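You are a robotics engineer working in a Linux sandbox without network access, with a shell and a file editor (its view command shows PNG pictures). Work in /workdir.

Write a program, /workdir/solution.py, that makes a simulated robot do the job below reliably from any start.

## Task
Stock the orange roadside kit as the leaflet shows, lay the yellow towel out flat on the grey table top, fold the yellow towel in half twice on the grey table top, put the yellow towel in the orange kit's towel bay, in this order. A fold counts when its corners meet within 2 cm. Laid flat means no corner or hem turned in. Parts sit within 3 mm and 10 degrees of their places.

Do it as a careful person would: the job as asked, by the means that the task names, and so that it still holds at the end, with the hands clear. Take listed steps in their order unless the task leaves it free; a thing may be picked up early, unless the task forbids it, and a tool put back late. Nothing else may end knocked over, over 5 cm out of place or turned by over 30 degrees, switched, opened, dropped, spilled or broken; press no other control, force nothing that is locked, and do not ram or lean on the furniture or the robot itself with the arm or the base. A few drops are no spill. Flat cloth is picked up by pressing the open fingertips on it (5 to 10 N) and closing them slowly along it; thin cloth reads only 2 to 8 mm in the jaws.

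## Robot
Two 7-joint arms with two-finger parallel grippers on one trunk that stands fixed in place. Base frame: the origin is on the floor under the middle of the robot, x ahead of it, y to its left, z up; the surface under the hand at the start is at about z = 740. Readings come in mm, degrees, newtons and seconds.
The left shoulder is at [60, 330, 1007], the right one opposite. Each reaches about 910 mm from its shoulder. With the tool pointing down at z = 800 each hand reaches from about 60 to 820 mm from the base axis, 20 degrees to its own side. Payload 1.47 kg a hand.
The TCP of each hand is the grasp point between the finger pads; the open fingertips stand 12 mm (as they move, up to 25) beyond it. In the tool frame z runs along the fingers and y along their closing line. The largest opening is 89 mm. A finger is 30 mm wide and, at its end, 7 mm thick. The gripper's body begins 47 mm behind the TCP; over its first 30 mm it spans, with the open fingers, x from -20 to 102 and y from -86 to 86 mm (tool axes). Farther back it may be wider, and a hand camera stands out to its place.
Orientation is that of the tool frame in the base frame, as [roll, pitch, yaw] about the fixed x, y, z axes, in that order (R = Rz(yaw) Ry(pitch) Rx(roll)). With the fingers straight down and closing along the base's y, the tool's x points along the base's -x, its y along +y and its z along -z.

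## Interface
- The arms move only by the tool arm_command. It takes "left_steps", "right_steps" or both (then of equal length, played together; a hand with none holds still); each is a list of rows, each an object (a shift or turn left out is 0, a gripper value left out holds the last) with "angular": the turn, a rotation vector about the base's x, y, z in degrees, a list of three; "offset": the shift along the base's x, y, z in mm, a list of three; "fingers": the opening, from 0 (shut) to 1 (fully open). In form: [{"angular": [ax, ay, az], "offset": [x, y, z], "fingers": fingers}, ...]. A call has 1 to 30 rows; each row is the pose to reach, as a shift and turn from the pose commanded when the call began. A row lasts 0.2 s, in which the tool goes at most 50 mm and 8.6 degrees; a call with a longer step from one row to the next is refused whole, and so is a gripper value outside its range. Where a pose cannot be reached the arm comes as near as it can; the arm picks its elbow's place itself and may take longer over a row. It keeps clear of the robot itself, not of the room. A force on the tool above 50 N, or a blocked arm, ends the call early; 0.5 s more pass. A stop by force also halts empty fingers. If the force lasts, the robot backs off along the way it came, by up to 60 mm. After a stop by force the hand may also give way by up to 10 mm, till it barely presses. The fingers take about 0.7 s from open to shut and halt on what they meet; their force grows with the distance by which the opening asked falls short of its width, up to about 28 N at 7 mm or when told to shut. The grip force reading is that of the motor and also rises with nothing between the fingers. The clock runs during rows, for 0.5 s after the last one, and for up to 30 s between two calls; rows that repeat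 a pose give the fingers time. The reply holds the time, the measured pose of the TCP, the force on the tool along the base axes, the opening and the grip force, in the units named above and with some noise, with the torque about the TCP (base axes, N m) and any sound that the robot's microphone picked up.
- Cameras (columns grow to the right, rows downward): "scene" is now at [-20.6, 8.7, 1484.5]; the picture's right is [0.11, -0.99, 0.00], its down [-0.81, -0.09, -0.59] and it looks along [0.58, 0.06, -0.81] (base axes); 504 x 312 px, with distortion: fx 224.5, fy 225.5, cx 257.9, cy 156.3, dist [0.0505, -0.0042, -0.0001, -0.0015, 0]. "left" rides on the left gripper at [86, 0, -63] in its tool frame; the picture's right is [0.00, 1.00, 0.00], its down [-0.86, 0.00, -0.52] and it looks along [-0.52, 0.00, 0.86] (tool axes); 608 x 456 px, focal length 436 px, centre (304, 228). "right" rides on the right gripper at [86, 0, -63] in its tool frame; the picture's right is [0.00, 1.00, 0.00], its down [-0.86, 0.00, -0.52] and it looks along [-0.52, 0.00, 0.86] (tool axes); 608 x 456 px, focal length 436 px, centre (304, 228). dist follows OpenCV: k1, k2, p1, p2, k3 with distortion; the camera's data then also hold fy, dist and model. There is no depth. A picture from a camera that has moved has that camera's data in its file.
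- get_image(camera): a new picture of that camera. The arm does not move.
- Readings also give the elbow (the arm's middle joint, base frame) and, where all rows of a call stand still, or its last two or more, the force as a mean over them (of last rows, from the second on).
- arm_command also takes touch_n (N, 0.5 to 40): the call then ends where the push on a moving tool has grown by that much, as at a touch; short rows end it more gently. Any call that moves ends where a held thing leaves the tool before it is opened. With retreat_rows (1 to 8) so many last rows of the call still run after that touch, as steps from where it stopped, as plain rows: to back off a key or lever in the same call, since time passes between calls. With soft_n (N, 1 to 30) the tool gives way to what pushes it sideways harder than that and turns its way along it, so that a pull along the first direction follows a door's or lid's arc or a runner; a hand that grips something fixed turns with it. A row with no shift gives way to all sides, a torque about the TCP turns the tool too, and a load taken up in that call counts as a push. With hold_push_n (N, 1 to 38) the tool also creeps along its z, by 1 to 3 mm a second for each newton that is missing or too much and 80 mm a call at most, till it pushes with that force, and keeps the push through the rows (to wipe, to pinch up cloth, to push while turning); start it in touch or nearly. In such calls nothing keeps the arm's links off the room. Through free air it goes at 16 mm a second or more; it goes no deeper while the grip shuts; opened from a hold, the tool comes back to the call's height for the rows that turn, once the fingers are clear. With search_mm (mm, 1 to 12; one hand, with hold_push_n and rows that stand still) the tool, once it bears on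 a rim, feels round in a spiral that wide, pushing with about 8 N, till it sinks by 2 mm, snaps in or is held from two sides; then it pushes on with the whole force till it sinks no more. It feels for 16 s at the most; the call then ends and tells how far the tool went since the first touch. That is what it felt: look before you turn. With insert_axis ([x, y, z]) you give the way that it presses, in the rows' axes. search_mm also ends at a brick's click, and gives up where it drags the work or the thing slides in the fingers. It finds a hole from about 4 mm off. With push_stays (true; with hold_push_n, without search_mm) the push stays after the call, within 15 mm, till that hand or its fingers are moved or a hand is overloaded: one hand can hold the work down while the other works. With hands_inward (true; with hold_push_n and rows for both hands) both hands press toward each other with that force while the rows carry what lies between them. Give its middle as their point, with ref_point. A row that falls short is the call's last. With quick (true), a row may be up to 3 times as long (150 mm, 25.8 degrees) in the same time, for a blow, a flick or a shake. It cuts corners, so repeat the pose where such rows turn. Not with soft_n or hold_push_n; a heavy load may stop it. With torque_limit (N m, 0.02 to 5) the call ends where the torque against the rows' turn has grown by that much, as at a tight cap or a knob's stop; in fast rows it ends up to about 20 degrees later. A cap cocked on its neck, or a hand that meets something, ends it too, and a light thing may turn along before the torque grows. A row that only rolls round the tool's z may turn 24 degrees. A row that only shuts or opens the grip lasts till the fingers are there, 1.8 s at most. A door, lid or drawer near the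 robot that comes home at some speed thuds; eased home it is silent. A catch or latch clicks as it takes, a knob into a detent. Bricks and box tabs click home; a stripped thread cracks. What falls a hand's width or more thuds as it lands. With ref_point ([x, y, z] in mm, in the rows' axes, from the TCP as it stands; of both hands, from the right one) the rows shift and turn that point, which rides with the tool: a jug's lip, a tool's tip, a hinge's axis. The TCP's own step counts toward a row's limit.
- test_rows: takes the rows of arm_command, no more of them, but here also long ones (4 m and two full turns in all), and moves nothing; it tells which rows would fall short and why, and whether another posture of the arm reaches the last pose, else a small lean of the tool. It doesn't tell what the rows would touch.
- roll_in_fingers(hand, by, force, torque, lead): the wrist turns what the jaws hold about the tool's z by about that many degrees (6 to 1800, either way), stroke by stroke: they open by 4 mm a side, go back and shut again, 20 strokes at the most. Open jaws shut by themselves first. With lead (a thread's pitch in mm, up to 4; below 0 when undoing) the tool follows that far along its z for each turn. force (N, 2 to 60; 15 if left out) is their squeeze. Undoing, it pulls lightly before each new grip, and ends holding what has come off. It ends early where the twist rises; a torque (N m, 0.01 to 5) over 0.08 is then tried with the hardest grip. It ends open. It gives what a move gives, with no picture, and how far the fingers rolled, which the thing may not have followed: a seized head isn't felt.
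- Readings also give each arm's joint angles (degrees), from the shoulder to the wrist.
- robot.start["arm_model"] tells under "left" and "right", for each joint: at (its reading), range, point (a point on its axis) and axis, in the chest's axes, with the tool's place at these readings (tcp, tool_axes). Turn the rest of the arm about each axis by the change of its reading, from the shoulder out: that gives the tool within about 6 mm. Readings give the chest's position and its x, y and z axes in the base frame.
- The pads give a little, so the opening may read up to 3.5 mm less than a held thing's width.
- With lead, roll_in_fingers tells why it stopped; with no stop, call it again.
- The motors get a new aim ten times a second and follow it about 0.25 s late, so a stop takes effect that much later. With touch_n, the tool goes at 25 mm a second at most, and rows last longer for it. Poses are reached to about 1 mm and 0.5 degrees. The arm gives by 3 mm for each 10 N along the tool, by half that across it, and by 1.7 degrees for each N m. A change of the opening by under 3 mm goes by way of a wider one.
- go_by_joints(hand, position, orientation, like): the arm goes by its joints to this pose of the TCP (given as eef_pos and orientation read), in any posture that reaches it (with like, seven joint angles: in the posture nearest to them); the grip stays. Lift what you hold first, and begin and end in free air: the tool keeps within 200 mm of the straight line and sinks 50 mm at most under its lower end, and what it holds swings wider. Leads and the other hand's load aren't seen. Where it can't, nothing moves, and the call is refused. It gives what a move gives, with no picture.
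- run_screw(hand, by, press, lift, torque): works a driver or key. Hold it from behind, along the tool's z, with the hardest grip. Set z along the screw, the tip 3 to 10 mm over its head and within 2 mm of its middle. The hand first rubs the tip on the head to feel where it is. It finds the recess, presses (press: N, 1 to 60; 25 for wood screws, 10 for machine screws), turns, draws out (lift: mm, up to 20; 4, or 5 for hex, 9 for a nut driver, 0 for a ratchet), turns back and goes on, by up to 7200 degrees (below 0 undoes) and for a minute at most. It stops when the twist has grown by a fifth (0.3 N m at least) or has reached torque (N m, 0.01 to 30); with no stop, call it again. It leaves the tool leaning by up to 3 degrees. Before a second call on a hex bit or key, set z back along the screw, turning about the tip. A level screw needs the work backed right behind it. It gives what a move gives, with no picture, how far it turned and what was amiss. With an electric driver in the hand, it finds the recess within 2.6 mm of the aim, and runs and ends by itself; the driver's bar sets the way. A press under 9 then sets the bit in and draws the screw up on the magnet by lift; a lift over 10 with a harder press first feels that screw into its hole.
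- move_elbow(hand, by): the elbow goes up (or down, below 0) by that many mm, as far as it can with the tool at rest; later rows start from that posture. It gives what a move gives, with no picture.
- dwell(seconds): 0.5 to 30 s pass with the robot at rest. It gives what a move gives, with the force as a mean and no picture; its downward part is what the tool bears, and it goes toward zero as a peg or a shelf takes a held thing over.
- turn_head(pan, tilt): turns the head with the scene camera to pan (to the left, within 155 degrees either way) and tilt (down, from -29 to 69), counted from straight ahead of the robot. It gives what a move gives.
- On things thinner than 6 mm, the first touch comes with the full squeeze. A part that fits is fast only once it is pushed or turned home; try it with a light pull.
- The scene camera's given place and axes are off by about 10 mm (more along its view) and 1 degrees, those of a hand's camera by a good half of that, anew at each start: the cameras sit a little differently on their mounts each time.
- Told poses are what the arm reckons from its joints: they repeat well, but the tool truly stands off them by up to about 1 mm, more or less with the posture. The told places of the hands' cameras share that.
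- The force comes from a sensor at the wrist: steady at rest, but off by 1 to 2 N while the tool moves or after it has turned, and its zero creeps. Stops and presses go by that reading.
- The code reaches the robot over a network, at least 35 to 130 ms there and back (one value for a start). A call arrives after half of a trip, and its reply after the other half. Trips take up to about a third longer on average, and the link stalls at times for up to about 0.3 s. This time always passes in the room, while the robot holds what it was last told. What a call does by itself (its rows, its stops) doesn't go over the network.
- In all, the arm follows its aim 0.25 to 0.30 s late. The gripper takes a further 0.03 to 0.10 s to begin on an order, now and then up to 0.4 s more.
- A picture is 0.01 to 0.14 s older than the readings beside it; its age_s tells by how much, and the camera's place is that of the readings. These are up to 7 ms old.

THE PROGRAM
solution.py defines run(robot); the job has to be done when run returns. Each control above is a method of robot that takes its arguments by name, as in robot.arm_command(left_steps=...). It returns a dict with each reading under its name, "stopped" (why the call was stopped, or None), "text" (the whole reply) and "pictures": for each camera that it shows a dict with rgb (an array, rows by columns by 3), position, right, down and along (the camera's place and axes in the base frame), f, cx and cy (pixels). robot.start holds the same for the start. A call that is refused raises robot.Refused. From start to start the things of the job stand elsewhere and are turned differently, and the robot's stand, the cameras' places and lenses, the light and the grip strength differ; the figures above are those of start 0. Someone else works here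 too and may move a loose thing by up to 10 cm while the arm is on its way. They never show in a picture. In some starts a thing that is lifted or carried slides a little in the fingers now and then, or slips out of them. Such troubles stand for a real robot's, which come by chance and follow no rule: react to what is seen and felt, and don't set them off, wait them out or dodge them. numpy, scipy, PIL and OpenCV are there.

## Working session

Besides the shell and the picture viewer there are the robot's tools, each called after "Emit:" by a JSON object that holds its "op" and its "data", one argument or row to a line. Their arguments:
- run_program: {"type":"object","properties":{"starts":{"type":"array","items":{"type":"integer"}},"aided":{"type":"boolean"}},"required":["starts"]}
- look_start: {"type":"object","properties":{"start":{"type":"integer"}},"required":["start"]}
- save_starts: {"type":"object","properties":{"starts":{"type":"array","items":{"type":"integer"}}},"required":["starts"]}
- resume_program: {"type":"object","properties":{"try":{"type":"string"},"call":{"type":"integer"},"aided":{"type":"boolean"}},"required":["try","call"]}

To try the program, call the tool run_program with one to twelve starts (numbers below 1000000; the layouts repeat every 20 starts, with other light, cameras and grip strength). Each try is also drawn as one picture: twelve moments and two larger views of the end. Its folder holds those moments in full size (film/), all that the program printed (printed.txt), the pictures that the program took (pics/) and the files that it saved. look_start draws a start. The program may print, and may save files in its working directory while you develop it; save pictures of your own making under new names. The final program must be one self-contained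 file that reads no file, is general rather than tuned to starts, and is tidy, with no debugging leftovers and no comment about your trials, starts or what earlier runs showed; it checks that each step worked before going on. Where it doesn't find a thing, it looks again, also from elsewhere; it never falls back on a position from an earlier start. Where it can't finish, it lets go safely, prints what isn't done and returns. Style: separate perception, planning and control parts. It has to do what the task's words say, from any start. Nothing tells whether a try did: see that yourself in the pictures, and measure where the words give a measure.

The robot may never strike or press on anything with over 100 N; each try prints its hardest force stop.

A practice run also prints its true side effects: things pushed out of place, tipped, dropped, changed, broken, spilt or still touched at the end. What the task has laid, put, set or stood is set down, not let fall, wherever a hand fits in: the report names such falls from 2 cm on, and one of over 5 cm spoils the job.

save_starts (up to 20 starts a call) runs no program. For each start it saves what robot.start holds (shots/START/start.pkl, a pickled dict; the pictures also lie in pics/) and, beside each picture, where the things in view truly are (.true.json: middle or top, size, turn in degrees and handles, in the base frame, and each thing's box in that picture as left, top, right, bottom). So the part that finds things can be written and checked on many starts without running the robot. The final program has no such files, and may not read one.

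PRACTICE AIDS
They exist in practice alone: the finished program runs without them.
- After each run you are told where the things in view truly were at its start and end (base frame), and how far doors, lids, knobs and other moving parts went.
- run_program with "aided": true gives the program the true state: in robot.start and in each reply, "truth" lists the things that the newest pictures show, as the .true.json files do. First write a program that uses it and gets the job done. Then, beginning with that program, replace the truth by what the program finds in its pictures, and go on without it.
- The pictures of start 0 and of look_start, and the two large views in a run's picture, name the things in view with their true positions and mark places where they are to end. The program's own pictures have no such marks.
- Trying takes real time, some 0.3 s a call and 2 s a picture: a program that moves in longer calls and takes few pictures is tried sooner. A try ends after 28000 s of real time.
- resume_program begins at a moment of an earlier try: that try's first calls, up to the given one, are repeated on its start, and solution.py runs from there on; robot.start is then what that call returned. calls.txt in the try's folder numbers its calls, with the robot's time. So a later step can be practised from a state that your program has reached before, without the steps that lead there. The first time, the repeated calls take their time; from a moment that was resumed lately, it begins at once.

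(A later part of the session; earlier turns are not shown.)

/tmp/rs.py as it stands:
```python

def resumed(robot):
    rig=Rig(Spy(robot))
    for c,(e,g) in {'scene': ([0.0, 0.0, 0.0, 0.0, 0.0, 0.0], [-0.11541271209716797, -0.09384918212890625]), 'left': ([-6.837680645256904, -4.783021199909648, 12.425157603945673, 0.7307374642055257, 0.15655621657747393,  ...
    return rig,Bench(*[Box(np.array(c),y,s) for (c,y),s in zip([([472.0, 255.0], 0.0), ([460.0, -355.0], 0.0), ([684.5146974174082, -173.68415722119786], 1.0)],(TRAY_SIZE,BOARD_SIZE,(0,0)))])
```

```bash
cd /workdir && cat src/g_rig.py src/f0_bench.py src/d2_bench.py
```

```text
# =============================================================================
# Control: the robot
# =============================================================================

GIVE_PER_NEWTON = 0.3
TURN_PER_TORQUE = 1.9


class Trouble(Exception):
    """A step did not work; the message says which."""


class Rig:
    """The robot's controls in terms of poses, with the last readings."""

    def __init__(self, robot):
        self.robot = robot
        self.reading = robot.start
        self.aim = {hand: self.pose(hand) for hand in HANDS}
        self.lens = {camera: Lens(picture) for camera, picture in robot.start["pictures"].items()}
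        self.zero = {hand: np.zeros(6) for hand in HANDS}
        self.roll_sign = {}
        for hand in HANDS:
            model = robot.start["arm_model"][hand]
            self.roll_sign[hand] = -np.sign(np.dot(model["axis"][6], self.aim[hand].R[:, 2]))

    def pose(self, hand):
        axes = Rotation.from_euler("xyz", self.reading[hand + "_orientation"], degrees=True)
        return Pose(np.array(self.reading[hand + "_eef_pos"], float), axes.as_matrix())

    def width(self, hand):
        return self.reading[hand + "_width"]

    def wrench(self, hand):
        return np.r_[self.reading[hand + "_contact_force"], self.reading[hand + "_moment"]] - self.zero[hand]

    def force(self, hand):
        return self.wrench(hand)[:3]

    def rocking(self, hand):
        """The torque (N m) by which one fingertip bears more than the other."""
        force, moment = self.wrench(hand).reshape(2, 3) @ self.pose(hand).R
        return moment[0] + force[1] * tip_length(self.width(hand)) / 1000

    def bearing_point(self, hand, z):
        """How far beside the TCP the load bears on something at height z."""
        force, moment = self.wrench(hand).reshape(2, 3)
        return np.cross(UP, 1000 * moment - np.cross(UP * (z - self.pose(hand).p[2]), force)) / max(force[2], 1)

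    def tare(self, hands):
        for hand in hands:
            self.zero[hand] = self.zero[hand] + self.wrench(hand)

    def push_reading(self, hands, push):
        """What the sensors read when the tools truly push that hard."""
        return float(np.clip(push - np.mean([self.zero[hand][:3] @ self.aim[hand].R[:, 2] for hand in hands]), 1, 38))

    def joints(self, hand):
        return np.array(self.reading[hand + "_joint angles"], float)

    def roll(self, hand):
        return self.roll_sign[hand] * self.joints(hand)[6]

    def turn_head(self, pan, tilt):
        self.reading = self.robot.turn_head(pan=pan, tilt=tilt)

    def picture(self, camera):
        reply = self.robot.get_image(camera=camera)
        return View(reply["pictures"][camera], self.lens[camera], camera in HANDS)

    def rows(self, hand, path):
        aim = self.aim[hand]
        return [{"offset": (pose.p - aim.p).tolist(), "angular": rotvec_of(pose.R @ aim.R.T).tolist()}
                for pose in path]

    def play(self, paths, openings=None, **options):
        """Run pose lists of equal length, with one opening (mm) a row; gives the reason of a stop."""
        first, count = 0, len(next(iter(paths.values())))
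        while first < count:
            size = min(self._rows_in_call(hand, path[first:first + 30]) for hand, path in paths.items())
            chunks = {hand: path[first:first + size] for hand, path in paths.items()}
            steps = {hand + "_steps": self.rows(hand, chunk) for hand, chunk in chunks.items()}
            for rows in steps.values():
                for row, opening in zip(rows, [] if openings is None else openings[first:]):
                    row["fingers"] = float(np.clip(opening / FULL_OPENING, 0, 1))
            self.reading = self.robot.arm_command(**steps, **options)
            stopped = self.reading["stopped"] or next((key for key in self.reading if "out of reach" in key), None)
            for hand, chunk in chunks.items():
                self._note_aim(hand, chunk[-1], "hold_push_n" in options)
            if stopped:
                return stopped
            first += size
        return None

    def _rows_in_call(self, hand, path):
        """A call's turn is kept under half a turn, where rotation vectors flip."""
        return next((k for k, pose in enumerate(path) if k and norm(rotvec_of(pose.R @ self.aim[hand].R.T)) > 160), len(path))

    def _note_aim(self, hand, asked, pushed=False):
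        """Rows count from the commanded pose, which lies deeper than the measured one under a push."""
        now = self.pose(hand)
        push = -self.force(hand) @ now.R[:, 2]
        if pushed or (push > 3 and (asked.p - now.p) @ now.R[:, 2] > 1):
            now = now.shifted(now.R[:, 2] * GIVE_PER_NEWTON * max(push, 0))
        keep_place = not pushed and norm(now.p - asked.p) < 1.6
        keep_turn = norm(rotvec_of(now.R @ asked.R.T)) < (2.0 if pushed else 0.9)
        self.aim[hand] = Pose(asked.p if keep_place else now.p, asked.R if keep_turn else now.R)

    def is_at(self, hand, pose, within=6.0):
        now = self.pose(hand)
        return norm(now.p - pose.p) < within and norm(rotvec_of(now.R @ pose.R.T)) < within / 2

    def _yaw_change(self, hand, start, goal, roll):
        """The way round that keeps the last joint near its middle, and that joint's angle after it."""
        swing = wrap(azimuth(hand, goal.p) - azimuth(hand, start.p))
        change = wrap(tool_yaw(goal.R) - tool_yaw(start.R))
        if abs(roll + change - swing) > 195:
            change -= 360 * np.sign(roll + change - swing)
        return change, roll + change - swing

    def glide(self, goals, speed=45.0, spin=8.0, opening=None, rest=0, **options):
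        """Move on straight legs through each hand's pose or poses, at mm and degrees a row."""
        legs = {hand: goal if isinstance(goal, list) else [goal] for hand, goal in goals.items()}
        paths = {hand: [] for hand in goals}
        rolls = {hand: self.roll(hand) for hand in goals}
        for ends in zip(*legs.values()):
            moves, count = {}, 1
            for hand, end in zip(legs, ends):
                start = paths[hand][-1] if paths[hand] else self.aim[hand]
                yaw, rolls[hand] = self._yaw_change(hand, start, end, rolls[hand])
                lean = rotvec_of(turn([0, 0, -yaw]) @ end.R @ start.R.T)
                moves[hand] = start, end.p - start.p, yaw, lean
                count = max(count, math.ceil(max(norm(end.p - start.p) / speed, norm(lean + UP * yaw) / spin)))
            for hand, (start, shift, yaw, lean) in moves.items():
                paths[hand] += [Pose(start.p + shift * t, turn(UP * yaw * t) @ turn(lean * t) @ start.R)
                                for t in np.arange(1, count + 1) / count]
        paths = {hand: path + path[-1:] * rest for hand, path in paths.items()}
        if speed > 49 or spin > 8.4:
            options["quick"] = True
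        count = len(next(iter(paths.values())))
        return self.play(paths, None if opening is None else [opening] * count, **options)

    def shift(self, hand, offset, **options):
        return self.glide({hand: self.aim[hand].shifted(offset)}, **options)

    def fingers(self, hands, openings, **options):
        return self.play({hand: [self.aim[hand]] * len(openings) for hand in hands}, list(openings), **options)

    def bear(self, hands, opening, push, rows=1, drift=0.0):
        """Keep the fingertips pressed down at an opening, and turn the hands so that both tips share the load."""
        paths = {hand: [Pose(self.aim[hand].p + drift,
                             self.aim[hand].R @ turn([TURN_PER_TORQUE * self.rocking(hand), 0, 0]))] * rows
                 for hand in hands}
        return self.play(paths, [opening] * rows, hold_push_n=self.push_reading(hands, push))

    def rest(self, seconds=0.5):
        self.reading = self.robot.dwell(seconds=seconds)

    def repose(self, hand, pose):
        """Go by the joints to a pose, with the elbow up and the wrist mid-range; tells if that was possible."""
        angles = Rotation.from_matrix(pose.R).as_euler("xyz", degrees=True)
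        try:
            self.reading = self.robot.go_by_joints(hand=hand, position=pose.p.tolist(),
                                                   orientation=angles.tolist(), like=easy_joints(hand, pose))
        except self.robot.Refused:
            return False
        self._note_aim(hand, pose)
        return True

    def move(self, goals, **options):
        """Glide, and take any stop as trouble."""
        stopped = self.glide(goals, **options)
        if stopped:
            raise Trouble(f"a move ended early: {stopped}")

    def is_twisted(self, hand, roll=None):
        """Whether the elbow has wandered, or would wander while the wrist rolls to a given angle."""
        joints = self.joints(hand)
        return abs(joints[2]) > 45 or abs(joints[4]) > 60 or (roll is not None and abs(self.roll(hand) - roll) > 135)

    def travel(self, goals, opening=None, rest=0):
        """Go briskly through free air; an arm that is twisted or cannot follow is first put into its easy posture."""
        rolls = {hand: wrist_roll(hand, goal.p, tool_yaw(goal.R)) for hand, goal in goals.items()}
        for hand in goals:
            if self.is_twisted(hand, rolls[hand]):
                self.park(hand, rolls[hand])
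        if self.glide(goals, speed=70, spin=16, opening=opening, rest=rest):
            for hand in goals:
                self.park(hand, rolls[hand], by_joints=True)
            self.move(goals, speed=70, spin=16, opening=opening, rest=rest)

    def park(self, hand, roll=0.0, by_joints=False):
        place = np.array([380.0, 520.0 * SIDE[hand], 1040.0])
        home = Pose(place, tool_axes(azimuth(hand, place) + roll))
        if self.aim[hand].p[2] < 900:
            self.glide({hand: leaned(hand, self.aim[hand].raised(930))}, speed=70, spin=16)
        if by_joints or self.is_twisted(hand, roll):
            if norm(self.aim[hand].p - place) > 150:
                swing = turn(UP * wrap(azimuth(hand, place) - azimuth(hand, self.aim[hand].p)))
                self.glide({hand: Pose(place, tool_axes(tool_yaw(swing @ self.aim[hand].R)))}, speed=70, spin=16)
            if self.repose(hand, home):
                return
        if not self.is_at(hand, home) and self.glide({hand: home}, speed=70, spin=16):
            self.repose(hand, home)


# =============================================================================
# Planning: room for the hands
# =============================================================================

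TRUNK_FRONT = 128.0


def hand_boxes(opening):
    """The hand as boxes in the tool frame, each by its lowest and its highest corner."""
    tip, half = tip_length(opening), opening / 2
    finger = [((-15, half, tip - 18), (15, half + 7, tip)), ((-15, half, tip - 42), (15, half + 15, tip - 18)),
              ((-18, half, -47), (18, half + 28, tip - 42))]
    mirrored = [((x0, -y1, z0), (x1, -y0, z1)) for (x0, y0, z0), (x1, y1, z1) in finger]
    links = 57 + opening / 3
    body = [((-20, -links, -92), (20, links, tip - 62)), ((-66, -57, -170), (55, 57, -77)),
            ((55, -22, -77), (102, 22, -47)), ((55, -22, -108), (120, 22, -60)), ((-55, -55, -310), (55, 55, -170))]
    return np.array(finger + mirrored + body, float)


def corners_of(boxes):
    return np.vstack([boxes[:, ends, [0, 1, 2]] for ends in itertools.product((0, 1), repeat=3)])


def within_reach(hand, pose, roll=152.0):
    arm = posture(hand, pose)
    return (arm.slack > 10 and arm.span > 118 and 15 < arm.bend < 150 and abs(arm.roll) < roll
            and pose.apply(corners_of(hand_boxes(FULL_OPENING)))[:, 0].min() > TRUNK_FRONT
            and SIDE[hand] * pose.p[1] > -270)


def way_between(hand, start, goal):
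    """Poses along a straight move, with the wrist rolling the way round that it will take."""
    rolls = [wrist_roll(hand, pose.p, tool_yaw(pose.R)) + azimuth(hand, pose.p) for pose in (start, goal)]
    yaw = rolls[1] - rolls[0]
    lean = rotvec_of(turn(-UP * yaw) @ goal.R @ start.R.T)
    count = int(max(norm(goal.p - start.p) / 20, abs(yaw) / 12, 1))
    return [Pose(start.p + (goal.p - start.p) * t, turn(UP * yaw * t) @ turn(lean * t) @ start.R)
            for t in np.linspace(0, 1, count + 1)]


def headroom(pose, boxes, bench):
    """How high boxes that ride with the tool are above the floor."""
    corners = pose.apply(corners_of(boxes))
    return float((corners[:, 2] - bench.floor(corners)).min())


def clearance(pose, boxes, obstacles):
    """How far boxes that ride with the tool are from the nearest obstacle."""
    points = pose.local(obstacles)
    points = points[((points > boxes[:, 0].min(axis=0) - 30) & (points < boxes[:, 1].max(axis=0) + 30)).all(axis=1), None]
    gaps = np.maximum(np.maximum(boxes[:, 0] - points, points - boxes[:, 1]), 0)
    return math.sqrt((gaps ** 2).sum(axis=2).min(initial=900))


def route(bench, hand, start, goal, boxes, obstacles):
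    """Poses from above one pose to above another, as low as the things on the way allow."""
    poses = way_between(hand, start, goal)
    heights = np.array([next((z for z in pose.p[2] + np.arange(0, 320, 8) if headroom(pose.raised(z), boxes, bench) > 14
                              and clearance(pose.raised(z), boxes, obstacles) > 14), pose.p[2] + 320) for pose in poses])
    steps = np.abs(np.subtract.outer(*[np.arange(len(poses))] * 2))
    heights = (heights - 14 * np.maximum(steps - 1, 0)).max(axis=1)
    return [leaned(hand, pose.raised(z), 5) for pose, z in zip(poses, heights)]


# =============================================================================
# Perception: the whole table
# =============================================================================

HEAP_HEIGHT = 56.0


@dataclass
class Bench:
    """What stands where on the table."""
    tray: Box
    board: Box
    leaflet: Box
    towel: Sheet = None
    parts: list = field(default_factory=list)

    @property
    def bay(self):
        return Box(self.tray.apply(BAY_MIDDLE), self.tray.yaw, BAY_SIZE)

    @property
    def middle(self):
        """The middle of the free table between the tray and the board, with room for the hands before the leaflet."""
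        front = self.leaflet.apply([(0, -170), (0, 170)])[:, 0].min()
        return np.array([np.clip(front - 205, *self.tray.centre[0] + np.array([-50, -20])),
                         (self.tray.corners[:, 1].min() + self.board.corners[:, 1].max()) / 2])

    def floor(self, points):
        height = np.full(np.shape(points)[:-1], TABLE_Z)
        inner = replace(self.tray, size=TRAY_SIZE - 14)
        for box, z in ((self.board, BOARD_Z), (self.tray, RIM_Z), (inner, FOAM_Z), (self.bay, BAY_Z)):
            height = np.where((np.abs(box.local(points)) < box.size / 2 + 1).all(axis=-1), z, height)
        return height

    def open_places(self):
        """Everywhere that a loose part can lie in plain view."""
        places = grid_over(Box(self.middle + [90, -20], 0, np.array([640.0, 1160.0])), 5)
        ahead, aside = self.leaflet.local(places).T
        places = places[(ahead < -8) | (np.abs(aside) > LEAFLET_SIZE[1] / 2 + 8)]
        places = places[places[:, 0] > self.tray.corners[:, 0].min() - 60]
        for part in self.parts:
            places = places[np.linalg.norm(places - part.centre[:2], axis=1) > part.kind.radius + 8]
        return places[[outside_by(self.towel.outline, place) > 6 for place in places]] if self.towel else places

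    def leaflet_points(self):
        face = grid_over(Box(np.array([LEAFLET_SIZE[0] / 2, 0]), 0, LEAFLET_SIZE), 22)
        run, rise = np.outer(along(LEAFLET_SLOPE), face[:, 0])
        points = np.column_stack([self.leaflet.apply(np.column_stack([run, face[:, 1]])), TABLE_Z + rise])
        edges = points[np.abs(face[:, 1]) > LEAFLET_SIZE[1] / 2 - 1]
        return np.vstack([points, *(edges - np.outer(edges[:, 2] - TABLE_Z, UP) * share for share in np.arange(1, 9) / 8)])

    def towel_points(self):
        places = np.vstack([grid_over(self.towel.box, 16), self.towel.outline[::6]]) if self.towel else []
        insets = [-outside_by(self.towel.outline, place) for place in places]
        return np.reshape([at_height(place, TABLE_Z + min(10 + 2 * inset, HEAP_HEIGHT))
                           for place, inset in zip(places, insets) if inset > -1], (-1, 3))

    def obstacles(self, but=None):
        """Points on everything that stands up from the floor."""
        return np.vstack([self.leaflet_points, self.towel_points, *(part.surface() for part in self.parts if part is not but)])


def read_bench(rough, close, wide):
    """The bench with all parts that each hand's close and wide views show, and the holes that are still empty."""
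    sheets = filter(None, (find_towel(view) for hand in HANDS for view in wide[hand][:3]))
    bench = Bench(find_pattern(TRAY_RIM, close["left"], rough.tray, 50, 8),
                  find_pattern(BOARD, wide["right"][:3], rough.board, 50, 8),
                  find_pattern(LEAFLET, wide["left"][3:5], rough.leaflet, 60, 8) or rough.leaflet,
                  max(sheets, key=lambda sheet: (sheet.whole, -sheet.share if sheet.whole else sheet.share), default=None))
    if not bench.tray or not bench.board:
        return None, None
    empty = [hole for hole in HOLES if not is_filled(hole, bench.tray, close["left"])]
    if empty:
        bench.tray = find_pattern(pattern_of(empty), close["left"], bench.tray, 6, 0) or bench.tray
    bench.parts = [seated_part(hole, bench.tray) for hole in HOLES if hole not in empty]
    views = [view for hand in HANDS for view in wide[hand] + close[hand]]
    for view, points in itertools.product(views, [bench.leaflet_points] + [part.surface() for part in bench.parts]):
        view.hide(points)
    bench.parts += find_parts([hole.name for hole in empty], views, bench.open_places(), bench.floor)
    return bench, empty
```

```bash
cd /workdir && cat src/d1_towelsee.py src/h_stock.py
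```

```text
# =============================================================================
# Perception: the towel
# =============================================================================

CLOTH_Z = TABLE_Z + 2
TOWEL_SIDE = 294.0


@dataclass
class Corner:
    """Where two edges of an outline meet or would meet: their directions, straight runs and the cloth's shortfall."""
    tip: np.ndarray
    edges: np.ndarray
    runs: np.ndarray
    bluntness: float
    roughness: float = 0.0

    @property
    def angle(self):
        return angle_between(*self.edges)

    @property
    def inward(self):
        return unit(self.edges.sum(axis=0))

    @property
    def merit(self):
        """Above zero for what looks like one of the cloth's own corners, lying flat."""
        return (min(self.runs.min(), 80) - 2 * abs(self.angle - 92) - min(4 * self.bluntness, 8 + self.bluntness / 2)
                - 25 * self.roughness)


@dataclass
class Sheet:
    """The towel as it lies: its outline, whether all of that was seen, and the box that fits its sides."""
    outline: np.ndarray
    whole: bool
    corners: list
    box: Box

    @property
    def share(self):
        return cv2.contourArea(np.float32(self.outline)) / TOWEL_SIDE ** 2

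    @property
    def overhang(self):
        return max(outside_by(self.box.corners, point) for point in self.outline)

    @property
    def gaps(self):
        """How far the cloth stays away from each corner of its box."""
        return np.array([outside_by(self.outline, corner) for corner in self.box.corners])

    @property
    def tips(self):
        """Where the hems would meet near each corner of the box."""
        tips = []
        for xy, gap in zip(self.box.corners, self.gaps):
            offsets = np.abs(Box(xy, self.box.yaw).local(self.outline))
            ring = np.abs(np.hypot(*offsets.T) - 1.6 * gap - 40) < 27
            sides = [self.outline[ring & (offsets.argmax(axis=1) == axis)] for axis in (0, 1)]
            tip = crossing(*map(fit_line, sides)) if min(map(len, sides)) > 4 else xy
            tips.append(tip if norm(tip - xy) < 2 * gap + 5 else xy)
        return np.array(tips)

    @property
    def flaws(self):
        """Corners that are turned in or end a pleated hem, each with the box's axis along which to wipe."""
        tips, gaps = self.tips, self.gaps
        flaws = {k: 1 for k in range(4) if outside_by(self.outline, tips[k]) > 10}
        for k, ends in enumerate(((0, 1), (1, 2), (2, 3), (3, 0))):
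            if norm(tips[ends[0]] - tips[ends[1]]) < TOWEL_SIDE - 16:
                flaws[max(ends, key=gaps.item)] = k % 2
        return flaws


def towel_mask(view):
    yellow = (view.yellow > 0.52) & (view.red > -0.05) & (view.red < 0.36) & view.clear
    yellow = cv2.morphologyEx(np.uint8(yellow), cv2.MORPH_CLOSE, np.ones((5, 5), np.uint8))
    return ndimage.binary_fill_holes(yellow)


def fit_line(points):
    """A point on the line through the points, and its direction from first to last."""
    middle = points.mean(axis=0)
    direction = np.linalg.svd(points - middle, full_matrices=False)[2][0]
    return middle, direction * np.sign(direction @ (points[-1] - points[0]) + 1e-9)


def crossing(line, other):
    (p, u), (q, v) = line, other
    return p + u * ((q - p) @ across(v)) / (u @ across(v) + 1e-9)


def straight_run(points):
    length = 6
    while length < len(points):
        chord = across(unit(points[length] - points[0]))
        if np.abs((points[:length] - points[0]) @ chord).max() > 1.2 + 0.05 * length:
            break
        length += 1
    return 2.0 * (length + 2)


def corner_between(outline, first, last, span):
    """The corner of the edges that leave an outline's samples `first` and `last`, judged from `span` samples."""
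    steps = np.arange(3, min(170, len(outline) // 2))
    sides = [outline[(first - steps) % len(outline)], outline[(last + steps) % len(outline)]]
    lines = [fit_line(side[:span]) for side in sides]
    tip = crossing(*lines)
    return Corner(tip, np.array([line[1] for line in lines]), np.array([straight_run(side) for side in sides]),
                  abs(outside_by(outline, tip)))


def sharp_corners(outline):
    back, ahead = np.roll(outline, 9, axis=0) - outline, np.roll(outline, -9, axis=0) - outline
    sharpness = (back * ahead).sum(axis=1) / (np.linalg.norm(back, axis=1) * np.linalg.norm(ahead, axis=1) + 1e-9)
    for i in np.flatnonzero((sharpness == ndimage.maximum_filter1d(sharpness, 15, mode="wrap")) & (sharpness > -0.75)):
        if outside_by(outline, outline[i] + (back[i] + ahead[i]) / 2) < 0:
            corner = corner_between(outline, i, i, 12)
            yield corner if corner.bluntness < 4 else replace(corner, tip=outline[i], bluntness=8.0)


def cut_corners(outline):
    """Square corners that are cut short by a dog-ear."""
    vertices = cv2.approxPolyDP(np.float32(outline), 4.5, True)[:, 0]
    ends = sorted(np.linalg.norm(outline - vertex, axis=1).argmin() for vertex in vertices)
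    edges = [(a, b) for a, b in zip(ends, ends[1:] + ends[:1]) if norm(outline[a] - outline[b]) > 55]
    for (_, first), (last, _) in itertools.permutations(edges, 2):
        if 0 < (last - first) % len(outline) < 60:
            corner = corner_between(outline, first, last, 36)
            if corner.merit > 25 and 4 < outside_by(outline, corner.tip) < 50:
                yield corner


def find_corners(outline):
    corners = []
    for corner in sorted([*sharp_corners(outline), *cut_corners(outline)], key=lambda corner: -corner.merit):
        if all(norm(corner.tip - other.tip) > 15 + 1.8 * other.bluntness for other in corners):
            corners.append(corner)
    return corners


def fit_box(outline):
    """The box through the middle stretches of an outline's four sides."""
    yaw = wrap(cv2.minAreaRect(np.float32(outline))[2], 90)
    for _ in range(3):
        axes = np.array([along(yaw), along(yaw + 90)])
        local = outline @ axes.T
        size = np.ptp(local, axis=0)
        scaled = 2 * (local - local.min(axis=0)) / size - 1
        limits, slants = np.zeros((2, 2)), []
        for k, (end, sign) in itertools.product((0, 1), enumerate((-1, 1))):
            side = local[(np.abs(scaled[:, 1 - k]) < 0.7) & (sign * scaled[:, k] > 0)]
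            if len(side) < 8:
                limits[k, end] = sign * (sign * local[:, k]).max()
                continue
            limits[k, end] = np.median(side[:, k])
            slants.append(((2 * k - 1) * np.polyfit(side[:, 1 - k], side[:, k], 1)[0], size[1 - k] ** 2))
        box = Box(limits.mean(axis=1) @ axes, yaw, limits[:, 1] - limits[:, 0])
        if slants:
            slopes, weights = zip(*slants)
            yaw += float(np.clip(math.degrees(np.average(slopes, weights=weights)), -3, 3))
    return box


def roughness(view, shading, corner):
    """From 0 to 1: how plainly hems or wrinkles show inside a corner."""
    steps = np.dstack(np.meshgrid(*[np.arange(8, 90, 1.5)] * 2))
    points = np.dstack([corner.tip + steps @ corner.edges, np.full(steps.shape[:2], CLOTH_Z)])
    slopes = cv2.remap(shading, np.float32(view.project(points)), None, cv2.INTER_LINEAR)
    return float(np.interp(np.percentile(slopes, 97.5), (0.008, 0.022), (0, 1)))


def find_towel(view, z=CLOTH_Z):
    mask = np.uint8(towel_mask(view))
    contours, _ = cv2.findContours(mask, cv2.RETR_EXTERNAL, cv2.CHAIN_APPROX_NONE)
    if not contours:
        return None
    pixels = ndimage.gaussian_filter1d(np.float64(max(contours, key=cv2.contourArea)[:, 0]), 1.0, axis=0, mode="wrap")
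    outline = resample(view.on_plane(pixels, z)[:, :2])
    if len(outline) < 100 or cv2.contourArea(np.float32(outline)) < 3000:
        return None
    margin = cv2.erode(np.uint8(view.clear), np.ones((7, 7), np.uint8), borderValue=0)
    whole = bool(margin[tuple(np.int32(pixels).T[::-1])].all())
    shading = (ndimage.gaussian_gradient_magnitude(np.log(np.float32(view.rgb[..., :2]).mean(axis=2) + 8), 2.0)
               * cv2.erode(mask, np.ones((15, 15), np.uint8)))
    corners = [replace(corner, roughness=roughness(view, shading, corner)) for corner in find_corners(outline)
               if view.shows([at_height(corner.tip + 12 * along(way), z) for way in range(0, 360, 45)]).all()]
    return Sheet(outline, whole, corners, fit_box(outline))


def lies_open(sheet):
    return sheet.share > 0.88 and sheet.box.size.min() > TOWEL_SIDE - 14 and sheet.gaps.max() < 45


def lies_flat(sheet):
    return sheet.share > 0.955 and sheet.box.size.min() > TOWEL_SIDE - 9 and not sheet.flaws


def lies_folded(sheet, folds):
    """A ply that is short on one side sticks out on the other, so a tight outline means that the corners meet."""
    excess = sheet.box.size - TOWEL_SIDE / np.array([2, folds])
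    return -12 < excess.min() and excess.max() < 7 and sheet.overhang < 9 and sheet.gaps.max() < 14


# =============================================================================
# Control: looking round
# =============================================================================

class Surveyor:
    """Finds out what stands where; each survey looks from slightly different places."""

    def __init__(self, rig):
        self.rig = rig
        self.calibrated = set()
        self.shifts = itertools.cycle(np.array([(0, 0), (-20, 30), (15, -30), (-30, -15)]))

    def overview(self):
        """The rough places of the tray on the left, the board on the right and the leaflet behind them."""
        for hand in HANDS:
            self.rig.park(hand, by_joints=not self.calibrated)
        sought = {"tray": (TRAY_RIM, Box(np.array([500.0, 350.0]), 0, TRAY_SIZE)),
                  "board": (BOARD, Box(np.array([480.0, -260.0]), 0, BOARD_SIZE)),
                  "leaflet": (LEAFLET, Box(np.array([720.0, 50.0]), 0))}
        found = dict.fromkeys(sought)
        for pan, tilt in ((0, 50), (20, 58), (-20, 42)):
            self.rig.turn_head(pan, tilt)
            view = self.rig.picture("scene")
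            for name, (pattern, region) in sought.items():
                found[name] = found[name] or find_pattern(pattern, [view], region, 330, 36)
            if all(found.values()):
                return Bench(**found)
        raise Trouble("not in sight: the " + " and the ".join(name for name in found if not found[name]))

    def views(self, targets, stands):
        """Both hands' pictures of their targets, from stands given as (offset, yaw, tilt, distance)."""
        views = {hand: [] for hand in HANDS}
        for offset, yaw, tilt, distance in stands:
            self.rig.travel({hand: viewing(at_height(target + offset, BOARD_Z), yaw * SIDE[hand], tilt, distance)
                             for hand, target in zip(HANDS, targets)}, FULL_OPENING, rest=2)
            for hand in HANDS:
                views[hand].append(self.rig.picture(hand))
        return views

    def survey(self):
        """The bench with all parts that are in view, and the holes that are still empty."""
        rough, shift = self.overview(), next(self.shifts)
        targets = rough.tray.apply(FOAM_MIDDLE), rough.board.centre
        close = self.views(targets, (((-50, 0), 0, 20, 365), (shift / 2, -60, 0, 265), (0, 0, 0, 245), (0, 70, 20, 285)))
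        for hand, target, z in zip(HANDS, targets, (FOAM_Z, BOARD_Z)):
            if hand not in self.calibrated and not calibrate(self.rig.lens[hand], close[hand], target, z):
                raise Trouble(f"the {hand} camera could not be calibrated")
            self.calibrated.add(hand)
        wide = self.views((rough.middle + shift + [0, 170], rough.middle + shift - [0, 290]),
                          [((-30, y), 0, 31, 470) for y in (150, 0, -150)] + [((190, y), 0, 45, 480) for y in (-150, 0, 150)])
        bench, empty = read_bench(rough, close, wide)
        if not bench:
            raise Trouble("the tray or the board is no longer where it was seen")
        return bench, empty


# =============================================================================
# Control: the parts
# =============================================================================

class Stocker:
    """Brings loose parts into their holes; the right hand passes on what the left one cannot take well."""

    def __init__(self, rig, bench):
        self.rig, self.bench = rig, bench

    def go(self, hand, pose, opening):
        rig, roll = self.rig, wrist_roll(hand, pose.p, tool_yaw(pose.R))
        for again in (False, True):
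            if again or rig.is_twisted(hand):
                rig.park(hand, roll, by_joints=True)
            boxes = np.vstack([hand_boxes(FULL_OPENING), hand_boxes(opening)])
            path = route(self.bench, hand, rig.aim[hand], pose, boxes, self.bench.obstacles())
            if not rig.glide({hand: path[1:-1:2] + path[-1:]}, speed=70, spin=13, opening=opening, rest=1):
                return
        raise Trouble(f"the {hand} hand cannot get where it has to")

    def look(self, hand, pose):
        self.go(hand, pose, FULL_OPENING)
        return self.rig.picture(hand)

    def inspect(self, hand, part):
        """The part as the hand's camera sees it from close by; it is followed if it has been shifted."""
        rig, bench = self.rig, self.bench
        poses = looking_poses(hand, part, bench)
        views = [self.look(hand, pose) for pose in (poses if rig.roll(hand) < 0 else poses[::-1])]
        fit = fit_part(part.name, views, part.centre, bench.floor, 15)
        if not fit or fit.score < 0.8 * part.kind.least:
            raise Trouble(f"the {part.name} is no longer where it was seen")
        standing = bench.floor(fit.centre) + fit.kind.height / 2
        if fit.tilt < 1 and abs(fit.centre[2] - standing) < 4:
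            fit = replace(fit, centre=at_height(fit.centre, standing))
        return self.note(part, replace(fit, spin=find_spin(fit, views) if fit.kind.mark else None))

    def note(self, before, after):
        self.bench.parts[self.bench.parts.index(before)] = after
        return after

    def is_holding(self, move):
        return abs(self.rig.width(move.hand) - move.part.kind.width) < 5

    def feel_down(self, hand, pose, beyond, force=3.0):
        """Sink slowly to a pose or at most `beyond` it, until something bears; gives the height left above it."""
        self.rig.tare([hand])
        self.rig.glide({hand: pose.shifted(-beyond * UP)}, speed=2.2, touch_n=force)
        return self.rig.pose(hand).p[2] - pose.p[2]

    def pick(self, move):
        rig, hand, part = self.rig, move.hand, move.part
        self.go(hand, move.pick.shifted(UP * (part.kind.height - part.kind.grip_height + 45)), move.opening)
        rig.move({hand: move.pick.shifted(UP * (part.kind.height - part.kind.grip_height + 12))}, speed=25)
        if not is_there(part, [rig.picture(hand)], 5.0):
            raise Trouble(f"the {part.name} is no longer where it was seen")
        if rig.glide({hand: move.pick}, speed=5, touch_n=5.0) and not rig.is_at(hand, move.pick, 3):
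            raise Trouble(f"the fingers met something beside the {part.name}")
        rig.fingers([hand], [part.kind.width + 6, 0])
        if not self.is_holding(move):
            raise Trouble(f"the {part.name} is not in the fingers")

    def carry(self, move, goal):
        rig, hand = self.rig, move.hand
        path = route(self.bench, hand, rig.aim[hand], goal, move.boxes, self.bench.obstacles(but=move.part))
        rig.glide({hand: path + [goal]}, speed=24, spin=8.3, rest=2)
        if not self.is_holding(move):
            raise Trouble(f"the {move.part.name} has slipped out of the fingers")
        if not rig.is_at(hand, goal):
            raise Trouble(f"the {move.part.name} could not be carried to its place")

    def set_down(self, move, pose):
        self.carry(move, pose.shifted(UP * 10))
        self.feel_down(move.hand, pose, 12, 2.5)

    def insert(self, move):
        """Lower a part into its hole; where it bears on the rim, the torque tells which way to shift it."""
        rig, hand, place, kind = self.rig, move.hand, move.place, move.part.kind
        depth = FOAM_Z - move.part.moved(move.pick, place).frame.p[2]
        seated = 1.8 if kind.rings[0, 1] < kind.radius - 3 else depth - 2.5
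        self.carry(move, place.shifted(UP * (depth + 16)))
        for step in (1.3, 1.2, 1.0, 1.4, 0.8, 1.4, 1.0, 1.4):
            rig.move({hand: place.shifted(UP * (depth + 4))}, speed=10, rest=3)
            if self.feel_down(hand, place, 3) < seated:
                return
            rig.play({hand: [rig.aim[hand]] * 6}, hold_push_n=rig.push_reading([hand], 6))
            height = rig.pose(hand).p[2] - place.p[2]
            if height < seated or not self.is_holding(move):
                return
            seated, away = max(seated, height - 2.5), -unit(rig.bearing_point(hand, FOAM_Z))
            rig.move({hand: place.shifted(UP * (height + 5))}, speed=10)
            place = place.shifted(away * step)
        raise Trouble(f"the {move.part.name} does not go into its hole")

    def let_go(self, move):
        rig, hand, width = self.rig, move.hand, move.part.kind.width
        rig.fingers([hand], [width + 4, move.opening])
        clear = max(HOVER_Z, rig.aim[hand].p[2] + 45)
        rig.glide({hand: [rig.aim[hand].shifted(UP * 12), leaned(hand, rig.aim[hand].raised(clear), 5)]}, speed=20)

    def make(self, move):
        """Carry out a move; a part that does not get to its place is put back where it was."""
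        try:
            self.pick(move)
            if move.final:
                self.insert(move)
            else:
                self.set_down(move, move.place)
        except Trouble:
            if self.is_holding(move):
                try:
                    self.set_down(move, move.pick)
                except Trouble:
                    self.feel_down(move.hand, self.rig.aim[move.hand], 250 * self.is_holding(move))
            raise
        finally:
            self.let_go(move)

    def fill(self, hole, part):
        """Bring a part into a hole by as many moves as it takes; tells if there was a way."""
        seen_by = None
        for _ in range(12):
            move = MovePlanner(hole, part, self.bench).best_move()
            if seen_by and not move:
                break
            hand = move.hand if move else HANDS[int(part.centre[1] < 0)]
            self.rig.park(OTHER[hand])
            if not seen_by or (move.final and seen_by != hand):
                part, seen_by = self.inspect(hand, part), hand
                continue
            self.make(move)
            if move.final:
                self.note(part, seated_part(hole, self.bench.tray))
                if seating(hole, self.bench.tray, [self.look(hand, self.rig.aim[hand])]) is None:
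                    raise Trouble(f"the {part.name} does not sit in its hole")
                return True
            left = part.moved(move.pick, move.place)
            part, seen_by = self.note(part, replace(left, axis=UP) if left.tilt < 45 else left), None
        return False

    def stock(self, holes):
        """Fill holes in the order of the leaflet's steps, standing parts first; gives the holes that stay empty."""
        while holes:
            pairs = [(hole, part) for hole in holes for part in self.bench.parts
                     if hole.step == holes[0].step and part.name == hole.name and not part.sunk]
            pairs.sort(key=lambda pair: pair[1].tilt > 45)
            pair = next((pair for pair in pairs if MovePlanner(*pair, self.bench).best_move()), pairs and pairs[0])
            if not pair or not self.fill(*pair):
                break
            holes = [hole for hole in holes if hole != pair[0]]
        return holes
```

```bash
cd /workdir && cat dev/mk.sh dev/ct.py dev/lim.py dev/spy.py dev/rs.py dev/lib.py; cat dev/cl.py dev/ga.py dev/pl.py; ls; ls tries 2>/dev/null | tail -30
```

```text
cat src/*.py dev/spy.py "$@" > solution.py; python3 -c "import ast;ast.parse(open('solution.py').read())"; python3 -m pyflakes solution.py 2>/dev/null | grep -i undefined
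trace(Folder,'spread draw_out smooth wipe fold stow unpinch put_down relay')
trace(Folder,'look',sheet_text)
_pinch=Folder.pinch
def _p(self,grips,how):
    ok=_pinch(self,grips,how); log('PINCH',how.openings,{h:(g.spot.round(1).tolist(),round(g.yaw),self.rig.width(h)) for h,g in grips.items()},'' if ok else 'BAD')
    return ok
Folder.pinch=_p
_abreast=abreast
def abreast(g,span):
    log('ABREAST',round(span)); return _abreast(g,span)
trace(Folder,'move_aside')
_run=run
run=limited(1100)(lambda r:_run(Spy(r)))
import time as _time, pickle as _pickle, builtins as _bi, traceback as _tb
np.set_printoptions(precision=1,suppress=True,linewidth=200)
_LOG=open('log.txt','w')
def log(*a): _bi.print(*a,file=_LOG,flush=True)
def print(*a): log('PRINT',*a)
class TimeUp(BaseException): pass
def limited(seconds):
    def deco(f):
        def g(robot):
            Spy.limit=seconds
            try: f(robot)
            except TimeUp: log('PRINT TIMEUP')
        return g
    return deco
class Spy:
    "logs every robot call to log.txt; keeps pictures with truth in shots.pkl"
    me=None; limit=1e9
    def __init__(s,robot):
        Spy.me=s; s.r=robot; s.start=dict(robot.start); s.Refused=robot.Refused; s.n=0; s.t0=_time.time(); s.truth=robot.start.get('truth'); s.last=s.start; s.shots=open('shots.pkl','wb'); s.stack=[]; s.rig=None
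        if 'left_eef_pos' not in s.start: s.start=dict(s.dwell(seconds=0.5))
        if 'arm_model' not in s.start or len(s.start.get('pictures',()))<3:
            s.start['pictures']={c:{'rgb':np.full((9,9,3),128)} for c in('left','right','scene')}
            s.start['arm_model']={h:{'axis':[(Rotation.from_euler('xyz',s.start[h+'_orientation'],degrees=True).as_matrix()[:,2]*g).tolist()]*7} for h,g in(('left',-1),('right',1))}
    def thing(s,name): return next((t for t in s.truth or [] if t['name'].endswith(name)),None)
    def __getattr__(s,name):
        def call(**k):
            s.n+=1
            if s.last.get('time_s',0)>s.limit: raise TimeUp()
            try: r=getattr(s.r,name)(**k)
            except s.Refused as e: log('  #',s.n,name,'REFUSED',e); raise
            s.truth=r.get('truth',s.truth)
            hs=[h for h in HANDS if h+'_steps' in k or k.get('hand')==h or name=='dwell']
            if 'time_s' in r:
                s.last=r
                ex={a:v for a,v in r.items() if not a.startswith(('left_','right_','left j','right j','chest','head','truth','pict','text','time','stopped'))}
                log('  #',s.n,name[:3],r['time_s'],int(_time.time()-s.t0),*[f"{h[0]} p{r[h+'_eef_pos']} F{r[h+'_contact_force']} w{r[h+'_width']} M{r[h+'_moment']} o{r[h+'_orientation']} j{[int(x) for x in r[h+'_joint angles']]}".replace(', ',',') for h in hs],*[f'{a[:5]}={v:.1f}' for a,v in k.items() if a in('touch_n','hold_push_n','search_mm','soft_n')],('STOP '+r['stopped'][:130]) if r['stopped'] else '',ex or '')
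            else:
                t=s.thing('towel') if name=='get_image' else None
                log('  #',s.n,name,k.get('camera',r['text'][:150]),*(('TOWEL',np.int32(t['own_corners']).tolist(),t['lies_open'],t['top_z']) if t else ()))
                if name=='get_image':
                    c=k['camera']; _pickle.dump(dict(n=s.n,cam=c,pic=r['pictures'][c],truth=r.get('truth'),stack=list(s.stack),lens=s.rig.lens[c].error,grey=s.rig.lens[c].grey,read={a:v for a,v in s.last.items() if a.startswith(('left','right','time'))}),s.shots); s.shots.flush()
            return r
        return call
def trace(cls,names,show=lambda r:''):
    def wrap_(name):
        f=getattr(cls,name)
        def g(self,*a,**k):
            S=Spy.me; tag=name+''.join(f':{x}' for x in a if isinstance(x,(int,str))); S.stack.append(tag); log('>'*len(S.stack),tag)
            try: r=f(self,*a,**k)
            except Trouble as e: log('<'*len(S.stack),tag,'TROUBLE',e); raise
            finally: S.stack.pop()
            log('<'*(len(S.stack)+1),tag,'@',S.n,show(r)); return r
        setattr(cls,name,g)
    for n in names.split(): wrap_(n)
def sheet_text(s): return 'NONE' if not s else f'SHEET c{s.box.centre} yaw {s.box.yaw:.1f} size{s.box.size} share {s.share:.3f} over {s.overhang:.1f} gaps{s.gaps} whole {s.whole}'
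_init=Rig.__init__
def _rig_init(self,robot): _init(self,robot); Spy.me.rig=self
Rig.__init__=_rig_init
def save(name,img): cv2.imwrite(name+'.png',np.ascontiguousarray(img[...,::-1]))
"rs.py RUN : prints code for resumed(robot) -> rig, bench"
exec(open('/workdir/dev/lib.py').read())
import re
run=sys.argv[1]; D=shots(run); L={d['cam']:(np.array(d['lens']).tolist(),np.array(d['grey'] if 'grey' in d else _grey(run,d['cam'])).tolist()) for d in D}
m=re.findall(r'tray \[(.*?)\] (\S+) board \[(.*?)\] (\S+) leaf \[(.*?)\] (\S+)',open(f'/workdir/runs/{run}/log.txt').read())
if m: m=m[-1]; B=[([float(x) for x in m[i].split()],float(m[i+1])) for i in(0,2,4)]
else:
    import json
    T=[t for f in glob.glob(f'/workdir/shots/{int(run.split("start")[1])%20}/pics/*.true.json') for t in (lambda j:j if isinstance(j,list) else j.get('things',j))(json.load(open(f)))]+[t for d in D for t in d['truth'] or []]
    g=lambda n:(lambda t:Box(np.array(t['centre'][:2]),t['yaw']+90))(next(t for t in T if t['name'].endswith(n))); l=g('leaflet')
    B=[(b.centre.tolist(),b.yaw) for b in(g('tray'),g('board'),Box(l.apply([-96.5,0]),l.yaw))]
print(f'''
def resumed(robot):
    rig=Rig(Spy(robot))
    for c,(e,g) in {L}.items(): rig.lens[c].error=np.array(e); rig.lens[c].grey=np.float32(g)
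    return rig,Bench(*[Box(np.array(c),y,s) for (c,y),s in zip({B},(TRAY_SIZE,BOARD_SIZE,(0,0)))])
''')
import glob,pickle,sys
exec('\n'.join(open(f).read() for f in sorted(glob.glob('/workdir/src/*.py'))))
np.set_printoptions(precision=1,suppress=True,linewidth=200)
CAL=pickle.load(open('/workdir/dev/cal004.pkl','rb'))
S4=[3,5,7,10,11,12,13,15,17,18]
def data(s): return pickle.load(open(f'/workdir/runs/004_start{s}/data.pkl','rb'))
import functools
data=functools.cache(data)
@functools.cache
def _grey(run,cam): return Lens({'rgb':cv2.imread(f'/workdir/runs/{run}/pics/000_{cam}.png')[...,::-1]}).grey
class L_:
    def __init__(s,grey,error): s.grey=np.float32(grey); s.error=np.array(error,float)
def view(s,d): return View(d['pic'],L_(_grey(f'004_start{s}',d['hand']),CAL.get((s,d['hand']),np.zeros(6))),d['hand']!='scene')
def up(im): return np.ascontiguousarray(np.swapaxes(im,0,1)[::-1,::-1])
def sheet(ims,cols,name='/tmp/m.png'):
    h=max(i.shape[0] for i in ims); w=max(i.shape[1] for i in ims); out=np.zeros((h*-(-len(ims)//cols),w*cols,3),np.uint8)
    for k,i in enumerate(ims): out[k//cols*h:k//cols*h+i.shape[0],k%cols*w:k%cols*w+i.shape[1]]=i if i.ndim==3 else i[...,None]
    cv2.imwrite(name,out[...,::-1])
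def shots(run):
    f=open(f'/workdir/runs/{run}/shots.pkl','rb'); out=[]
    while True:
        try: out.append(dict(pickle.load(f),run=run))
        except Exception: return out
def sview(d): return View(d['pic'],L_(d['grey'] if 'grey' in d else _grey(d['run'],d['cam']),d['lens']),d['cam']!='scene')
def sthing(d,n): return next((t for t in d['truth'] or [] if t['name'].endswith(n)),None)
def towel_tile(d,label='',half=230,step=1.7):
    v=sview(d); t=sthing(d,'towel'); sh=find_towel(v); c=t['centre'] if t else sh.box.centre if sh else v.on_plane(v.centre,742)
    p=Plan(c,half,742,step); im=up(p.sample(v,v.rgb)); n=im.shape[0]-1; Q=lambda xy:np.int32(n-p.to_cells(xy)[::-1]).tolist()
    for i,k in enumerate(t['own_corners'] if t else []): q=Q(v.on_plane(v.project(k),742)); cv2.putText(im,str(i),(q[0]-3,q[1]+4),0,0.4,(0,0,255),1)
    for k in sh.corners if sh else []:
        q=Q(k.tip); cv2.circle(im,q,2,(255,0,0),-1)
        if k.merit>0: cv2.putText(im,f'{k.merit:.0f}',(q[0]+6,q[1]-6),0,0.33,(0,0,0),1)
    cv2.putText(im,f"{label}#{d['n']}",(2,12),0,0.42,(255,0,255),1); return im
S36=[100,101,102,103,104,105,107,108,111,112,113,115]
@functools.lru_cache(2)
def run36(s):
    "dict tag -> list of (View, shot); parts under ('part',i); plus truth"
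    D=shots(f'036_start{s}'); L={d['cam']:d['lens'] for d in D}; out={}
    for d in D:
        d['lens']=L[d['cam']]; t=d['stack'][0]
        key=(t,d['cam']) if isinstance(t,str) else ('part',t[1]['name'],tuple(t[1]['centre'])) if t[0]=='part' else t
        out.setdefault(key,[]).append(sview(d))
    return out,pickle.load(open(f'/workdir/runs/036_start{s}/known.pkl','rb'))
def known(K,n): return next((t for k,t in K.items() if k[0].endswith(n)),None)
def part_tile(v,c,p=None,shade=None,half=42,n=170):
    h=half/v.mm_per_pixel(c); u=v.project(c); g=np.dstack(np.meshgrid(*[np.linspace(-h,h,n)]*2))+u
    im=cv2.remap(v.rgb,np.float32(g),None,cv2.INTER_CUBIC) if not shade else np.uint8(255*np.nan_to_num(v.shade(shade,g,0.3),nan=.5))[...,None].repeat(3,2)
    for sh,*r in p.kind.pieces if p else []:
        H=cv2.convexHull(np.float32(v.project(p.frame.apply(ring_points(tuple(r))))))[:,0]
        for q in resample(H,count=30): cv2.circle(im,np.int32(np.rint((q-u+h)/(2*h)*(n-1))).tolist(),0,(255,0,255),-1)
    return im
def surveys(run,D=None):
    "yields (n, rough, close, wide, shots)"
    D=D or shots(run); G=[]
    for d in D:
        if d['stack']==['survey']:
            if d['cam']=='scene' and (not G or G[-1][-1]['cam']!='scene'): G.append([])
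            G[-1].append(d)
    L={d['cam']:d['lens'] for d in D}
    for g in G:
        if len(g)<21: continue
        V={h:[sview(dict(d,lens=L[h])) for d in g if d['cam']==h] for h in('left','right','scene')}
        f=lambda p,c,s:find_pattern(p,V['scene'][-1:],Box(np.array(c,float),0,s),330,36)
        rough=Bench(f(TRAY_RIM,(500,350),TRAY_SIZE),f(BOARD,(480,-260),BOARD_SIZE),f(LEAFLET,(720,50),(0,0)))
        yield g[0]['n'],rough,{h:V[h][:4] for h in HANDS},{h:V[h][4:] for h in HANDS},g
def ptext(p): return 'NONE' if not p else f"{p.name} {p.centre} t{p.tilt:.0f} h{heading(p.axis):.0f} s{p.score:.2f}"
"short cloth summary of a batch: python3 dev/cl.py 025"
import sys,glob,re,ast,numpy as np
for d in sorted(glob.glob(f'/workdir/runs/{sys.argv[1]}_start{sys.argv[2] if len(sys.argv)>2 else "*"}'),key=lambda d:int(d.split('start')[1])):
    out=[d.split('start')[1]+':']; T=None; span='-'; t=0; sheet=''
    for l in open(d+'/log.txt'):
        m=re.search(r'TOWEL (\[\[.*\]\]) (\S+) (\S+)',l)
        if m: T=np.array(ast.literal_eval(m[1])); op=m[2]
        m=re.match(r'  # \d+ (?:arm|go_|dwe) (\S+) (\d+)',l)
        if m: t=m[1]+'s/'+m[2]
        if 'SHEET' in l: sheet=l
        if l.startswith('VARIANT'): out.append('V'+l.split()[1])
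        if l.startswith('PINCH'): out.append('p'+l[7:9]+'('+','.join(h[0]+w for h,w in re.findall(r"'(left|right)': \(\[[^\]]*\], -?\d+, ([\d.]+)",l))+')'+('!' if 'BAD' in l else ''))
        if l.startswith('ABREAST'): span=l.split()[-1]
        if re.match(r'<+ relay\S* @',l): out.append('S'+span+'F'*('True' in l))
        if re.match(r'<+ wipe\S* @',l): out.append('W')
        if 'out of reach' in l: out.append('REACH#'+l.split()[1])
        if 'STOP' in l and 'touch' not in l: out.append('STOP#'+l.split()[1]+'('+l.split('STOP ')[1][:22]+')')
        if l.startswith('PRINT'): out.append('['+l[6:46].strip()+']')
        if re.match(r'<+ spread @',l): out.append(f'FLAT@{l.split()[3]} {op}')
        if re.match(r'<+ fold:1 (@|TROUBLE the corners)',l):
            P=T[np.argsort(T[:,1])]; f=lambda a,b:((a-b) if a[2]>b[2] else (b-a))[:2].tolist(); out.append(f'F1 {f(*P[:2])}{f(*P[2:])}'.replace(', ',','))
        if re.match(r'<+ (fold:2 (@|TROUBLE the corners)|stow (@|TROUBLE the towel does))',l):
            P=T[np.argsort(T[:,2],kind='stable')]; dm=max(np.linalg.norm(a-b) for a in T for b in T)
            out.append(('F2' if 'fold' in l else 'ST')+f' <{dm:.0f}> dx{np.ptp(T[:,0])} dy{np.ptp(T[:,1])} dz{np.ptp(T[:,2])}')
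    print(*out,t)
"per relay: grip distance to nearest true corner, widths, and resulting corner geometry"
import sys,glob,re,ast,numpy as np
for d in sorted(glob.glob(f'/workdir/runs/{sys.argv[1]}_start*'),key=lambda d:int(d.split('start')[1])):
    T=None; pend=None; fz=''
    for l in open(d+'/log.txt'):
        m=re.search(r'# (\d+) .*TOWEL (\[\[.*\]\]) (\S+) (\S+)',l)
        if m:
            T=np.array(ast.literal_eval(m[2])); n=m[1]
            if pend: print(pend,fz,'-> #'+n,m[3],'sides',[f'{i}{(i+1)%4}:{int(np.linalg.norm(T[i]-T[(i+1)%4]))}' for i in range(4)],T[:,2]-740); pend=None
        if re.match(r'>+ relay',l): flip='True' in l; inrelay=True; k=-9
        if l.startswith('PINCH (52') and 'left' in l and 'right' in l:
            g=ast.literal_eval(l[l.index('{'):l.rindex('}')+1]); s=d.split('start')[1]+(' F ' if flip else ' - ')
            for h,(p,yaw,w) in g.items():
                i=np.linalg.norm(T[:,:2]-p,axis=1).argmin(); v=T[i,:2]-p; a=np.radians(yaw)
                s+=f"{h[0]}:c{i} {abs(v@[-np.sin(a),np.cos(a)]):.0f}/{abs(v@[np.cos(a),np.sin(a)]):.0f} w{w} "
            pend=s
        if l.startswith('ABREAST'): k=0; pend+=' S'+l.split()[1]
        if re.match(r'>+ unpinch',l) and pend: k=1
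        elif pend and k==1: fz=' Fz'+str(re.findall(r'F\[[^,]*,[^,]*,([^\]]*)\]',l)); k=2
"pl.py RUNDIR [from to] : compact log; without range only the marks"
import sys,re
L=open(f'/workdir/runs/{sys.argv[1]}/log.txt').read().splitlines(); a,b=map(int,sys.argv[2:4]) if len(sys.argv)>3 else (0,0); n=0; t=0; o=[]
for l in L:
    m=re.match(r'  # (\d+)',l)
    if m: n=int(m[1])
    q=re.match(r'  # \d+ \w\w\w ([\d.]+) (\d+)',l)
    if q: t=round(float(q[1])); rt=q[2]
    if b:
        if a<=n<=b: print(re.sub(r' M\[.*?\]| o\[.*?\]| j\[.*?\]|TOWEL.*| stopped in row| \(\w+ hand\): the force on the tool changed.*','',l)[:230])
    elif l.startswith('MOVE'): w=l.split(); o.append(f"{w[1][0].upper()}:{(w[3] if w[3][0]!='[' else w[2])[:3]}{'' if 'FINAL' in l else '~'}#{n}")
    elif re.match(r'>+ (survey|spread|fold|stow|move_aside|wipe|relay|draw_out)',l): o.append(f"{l.split()[1]}#{n}"+(f"@{t}" if l[1]==' ' else ''))
    elif l.startswith('PRINT'): o.append(f'[#{n} {l[6:].replace("Setback: ","")}]')
    elif 'BAD' in l: o.append(f'BAD#{n}')
    elif 'searc' in l: o.append(f'search#{n}')
    elif 'STOP' in l and 'by as much' not in l or 'reach' in l and m or 'REFUSED' in l: o.append(f'<#{n} {l.split("STOP")[-1][-110:]}>')
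if not b: print(sys.argv[1][-8:],*o,f'END {t}s real {rt}')
dev
pics
runs
shots
solution.py
src
start0
```

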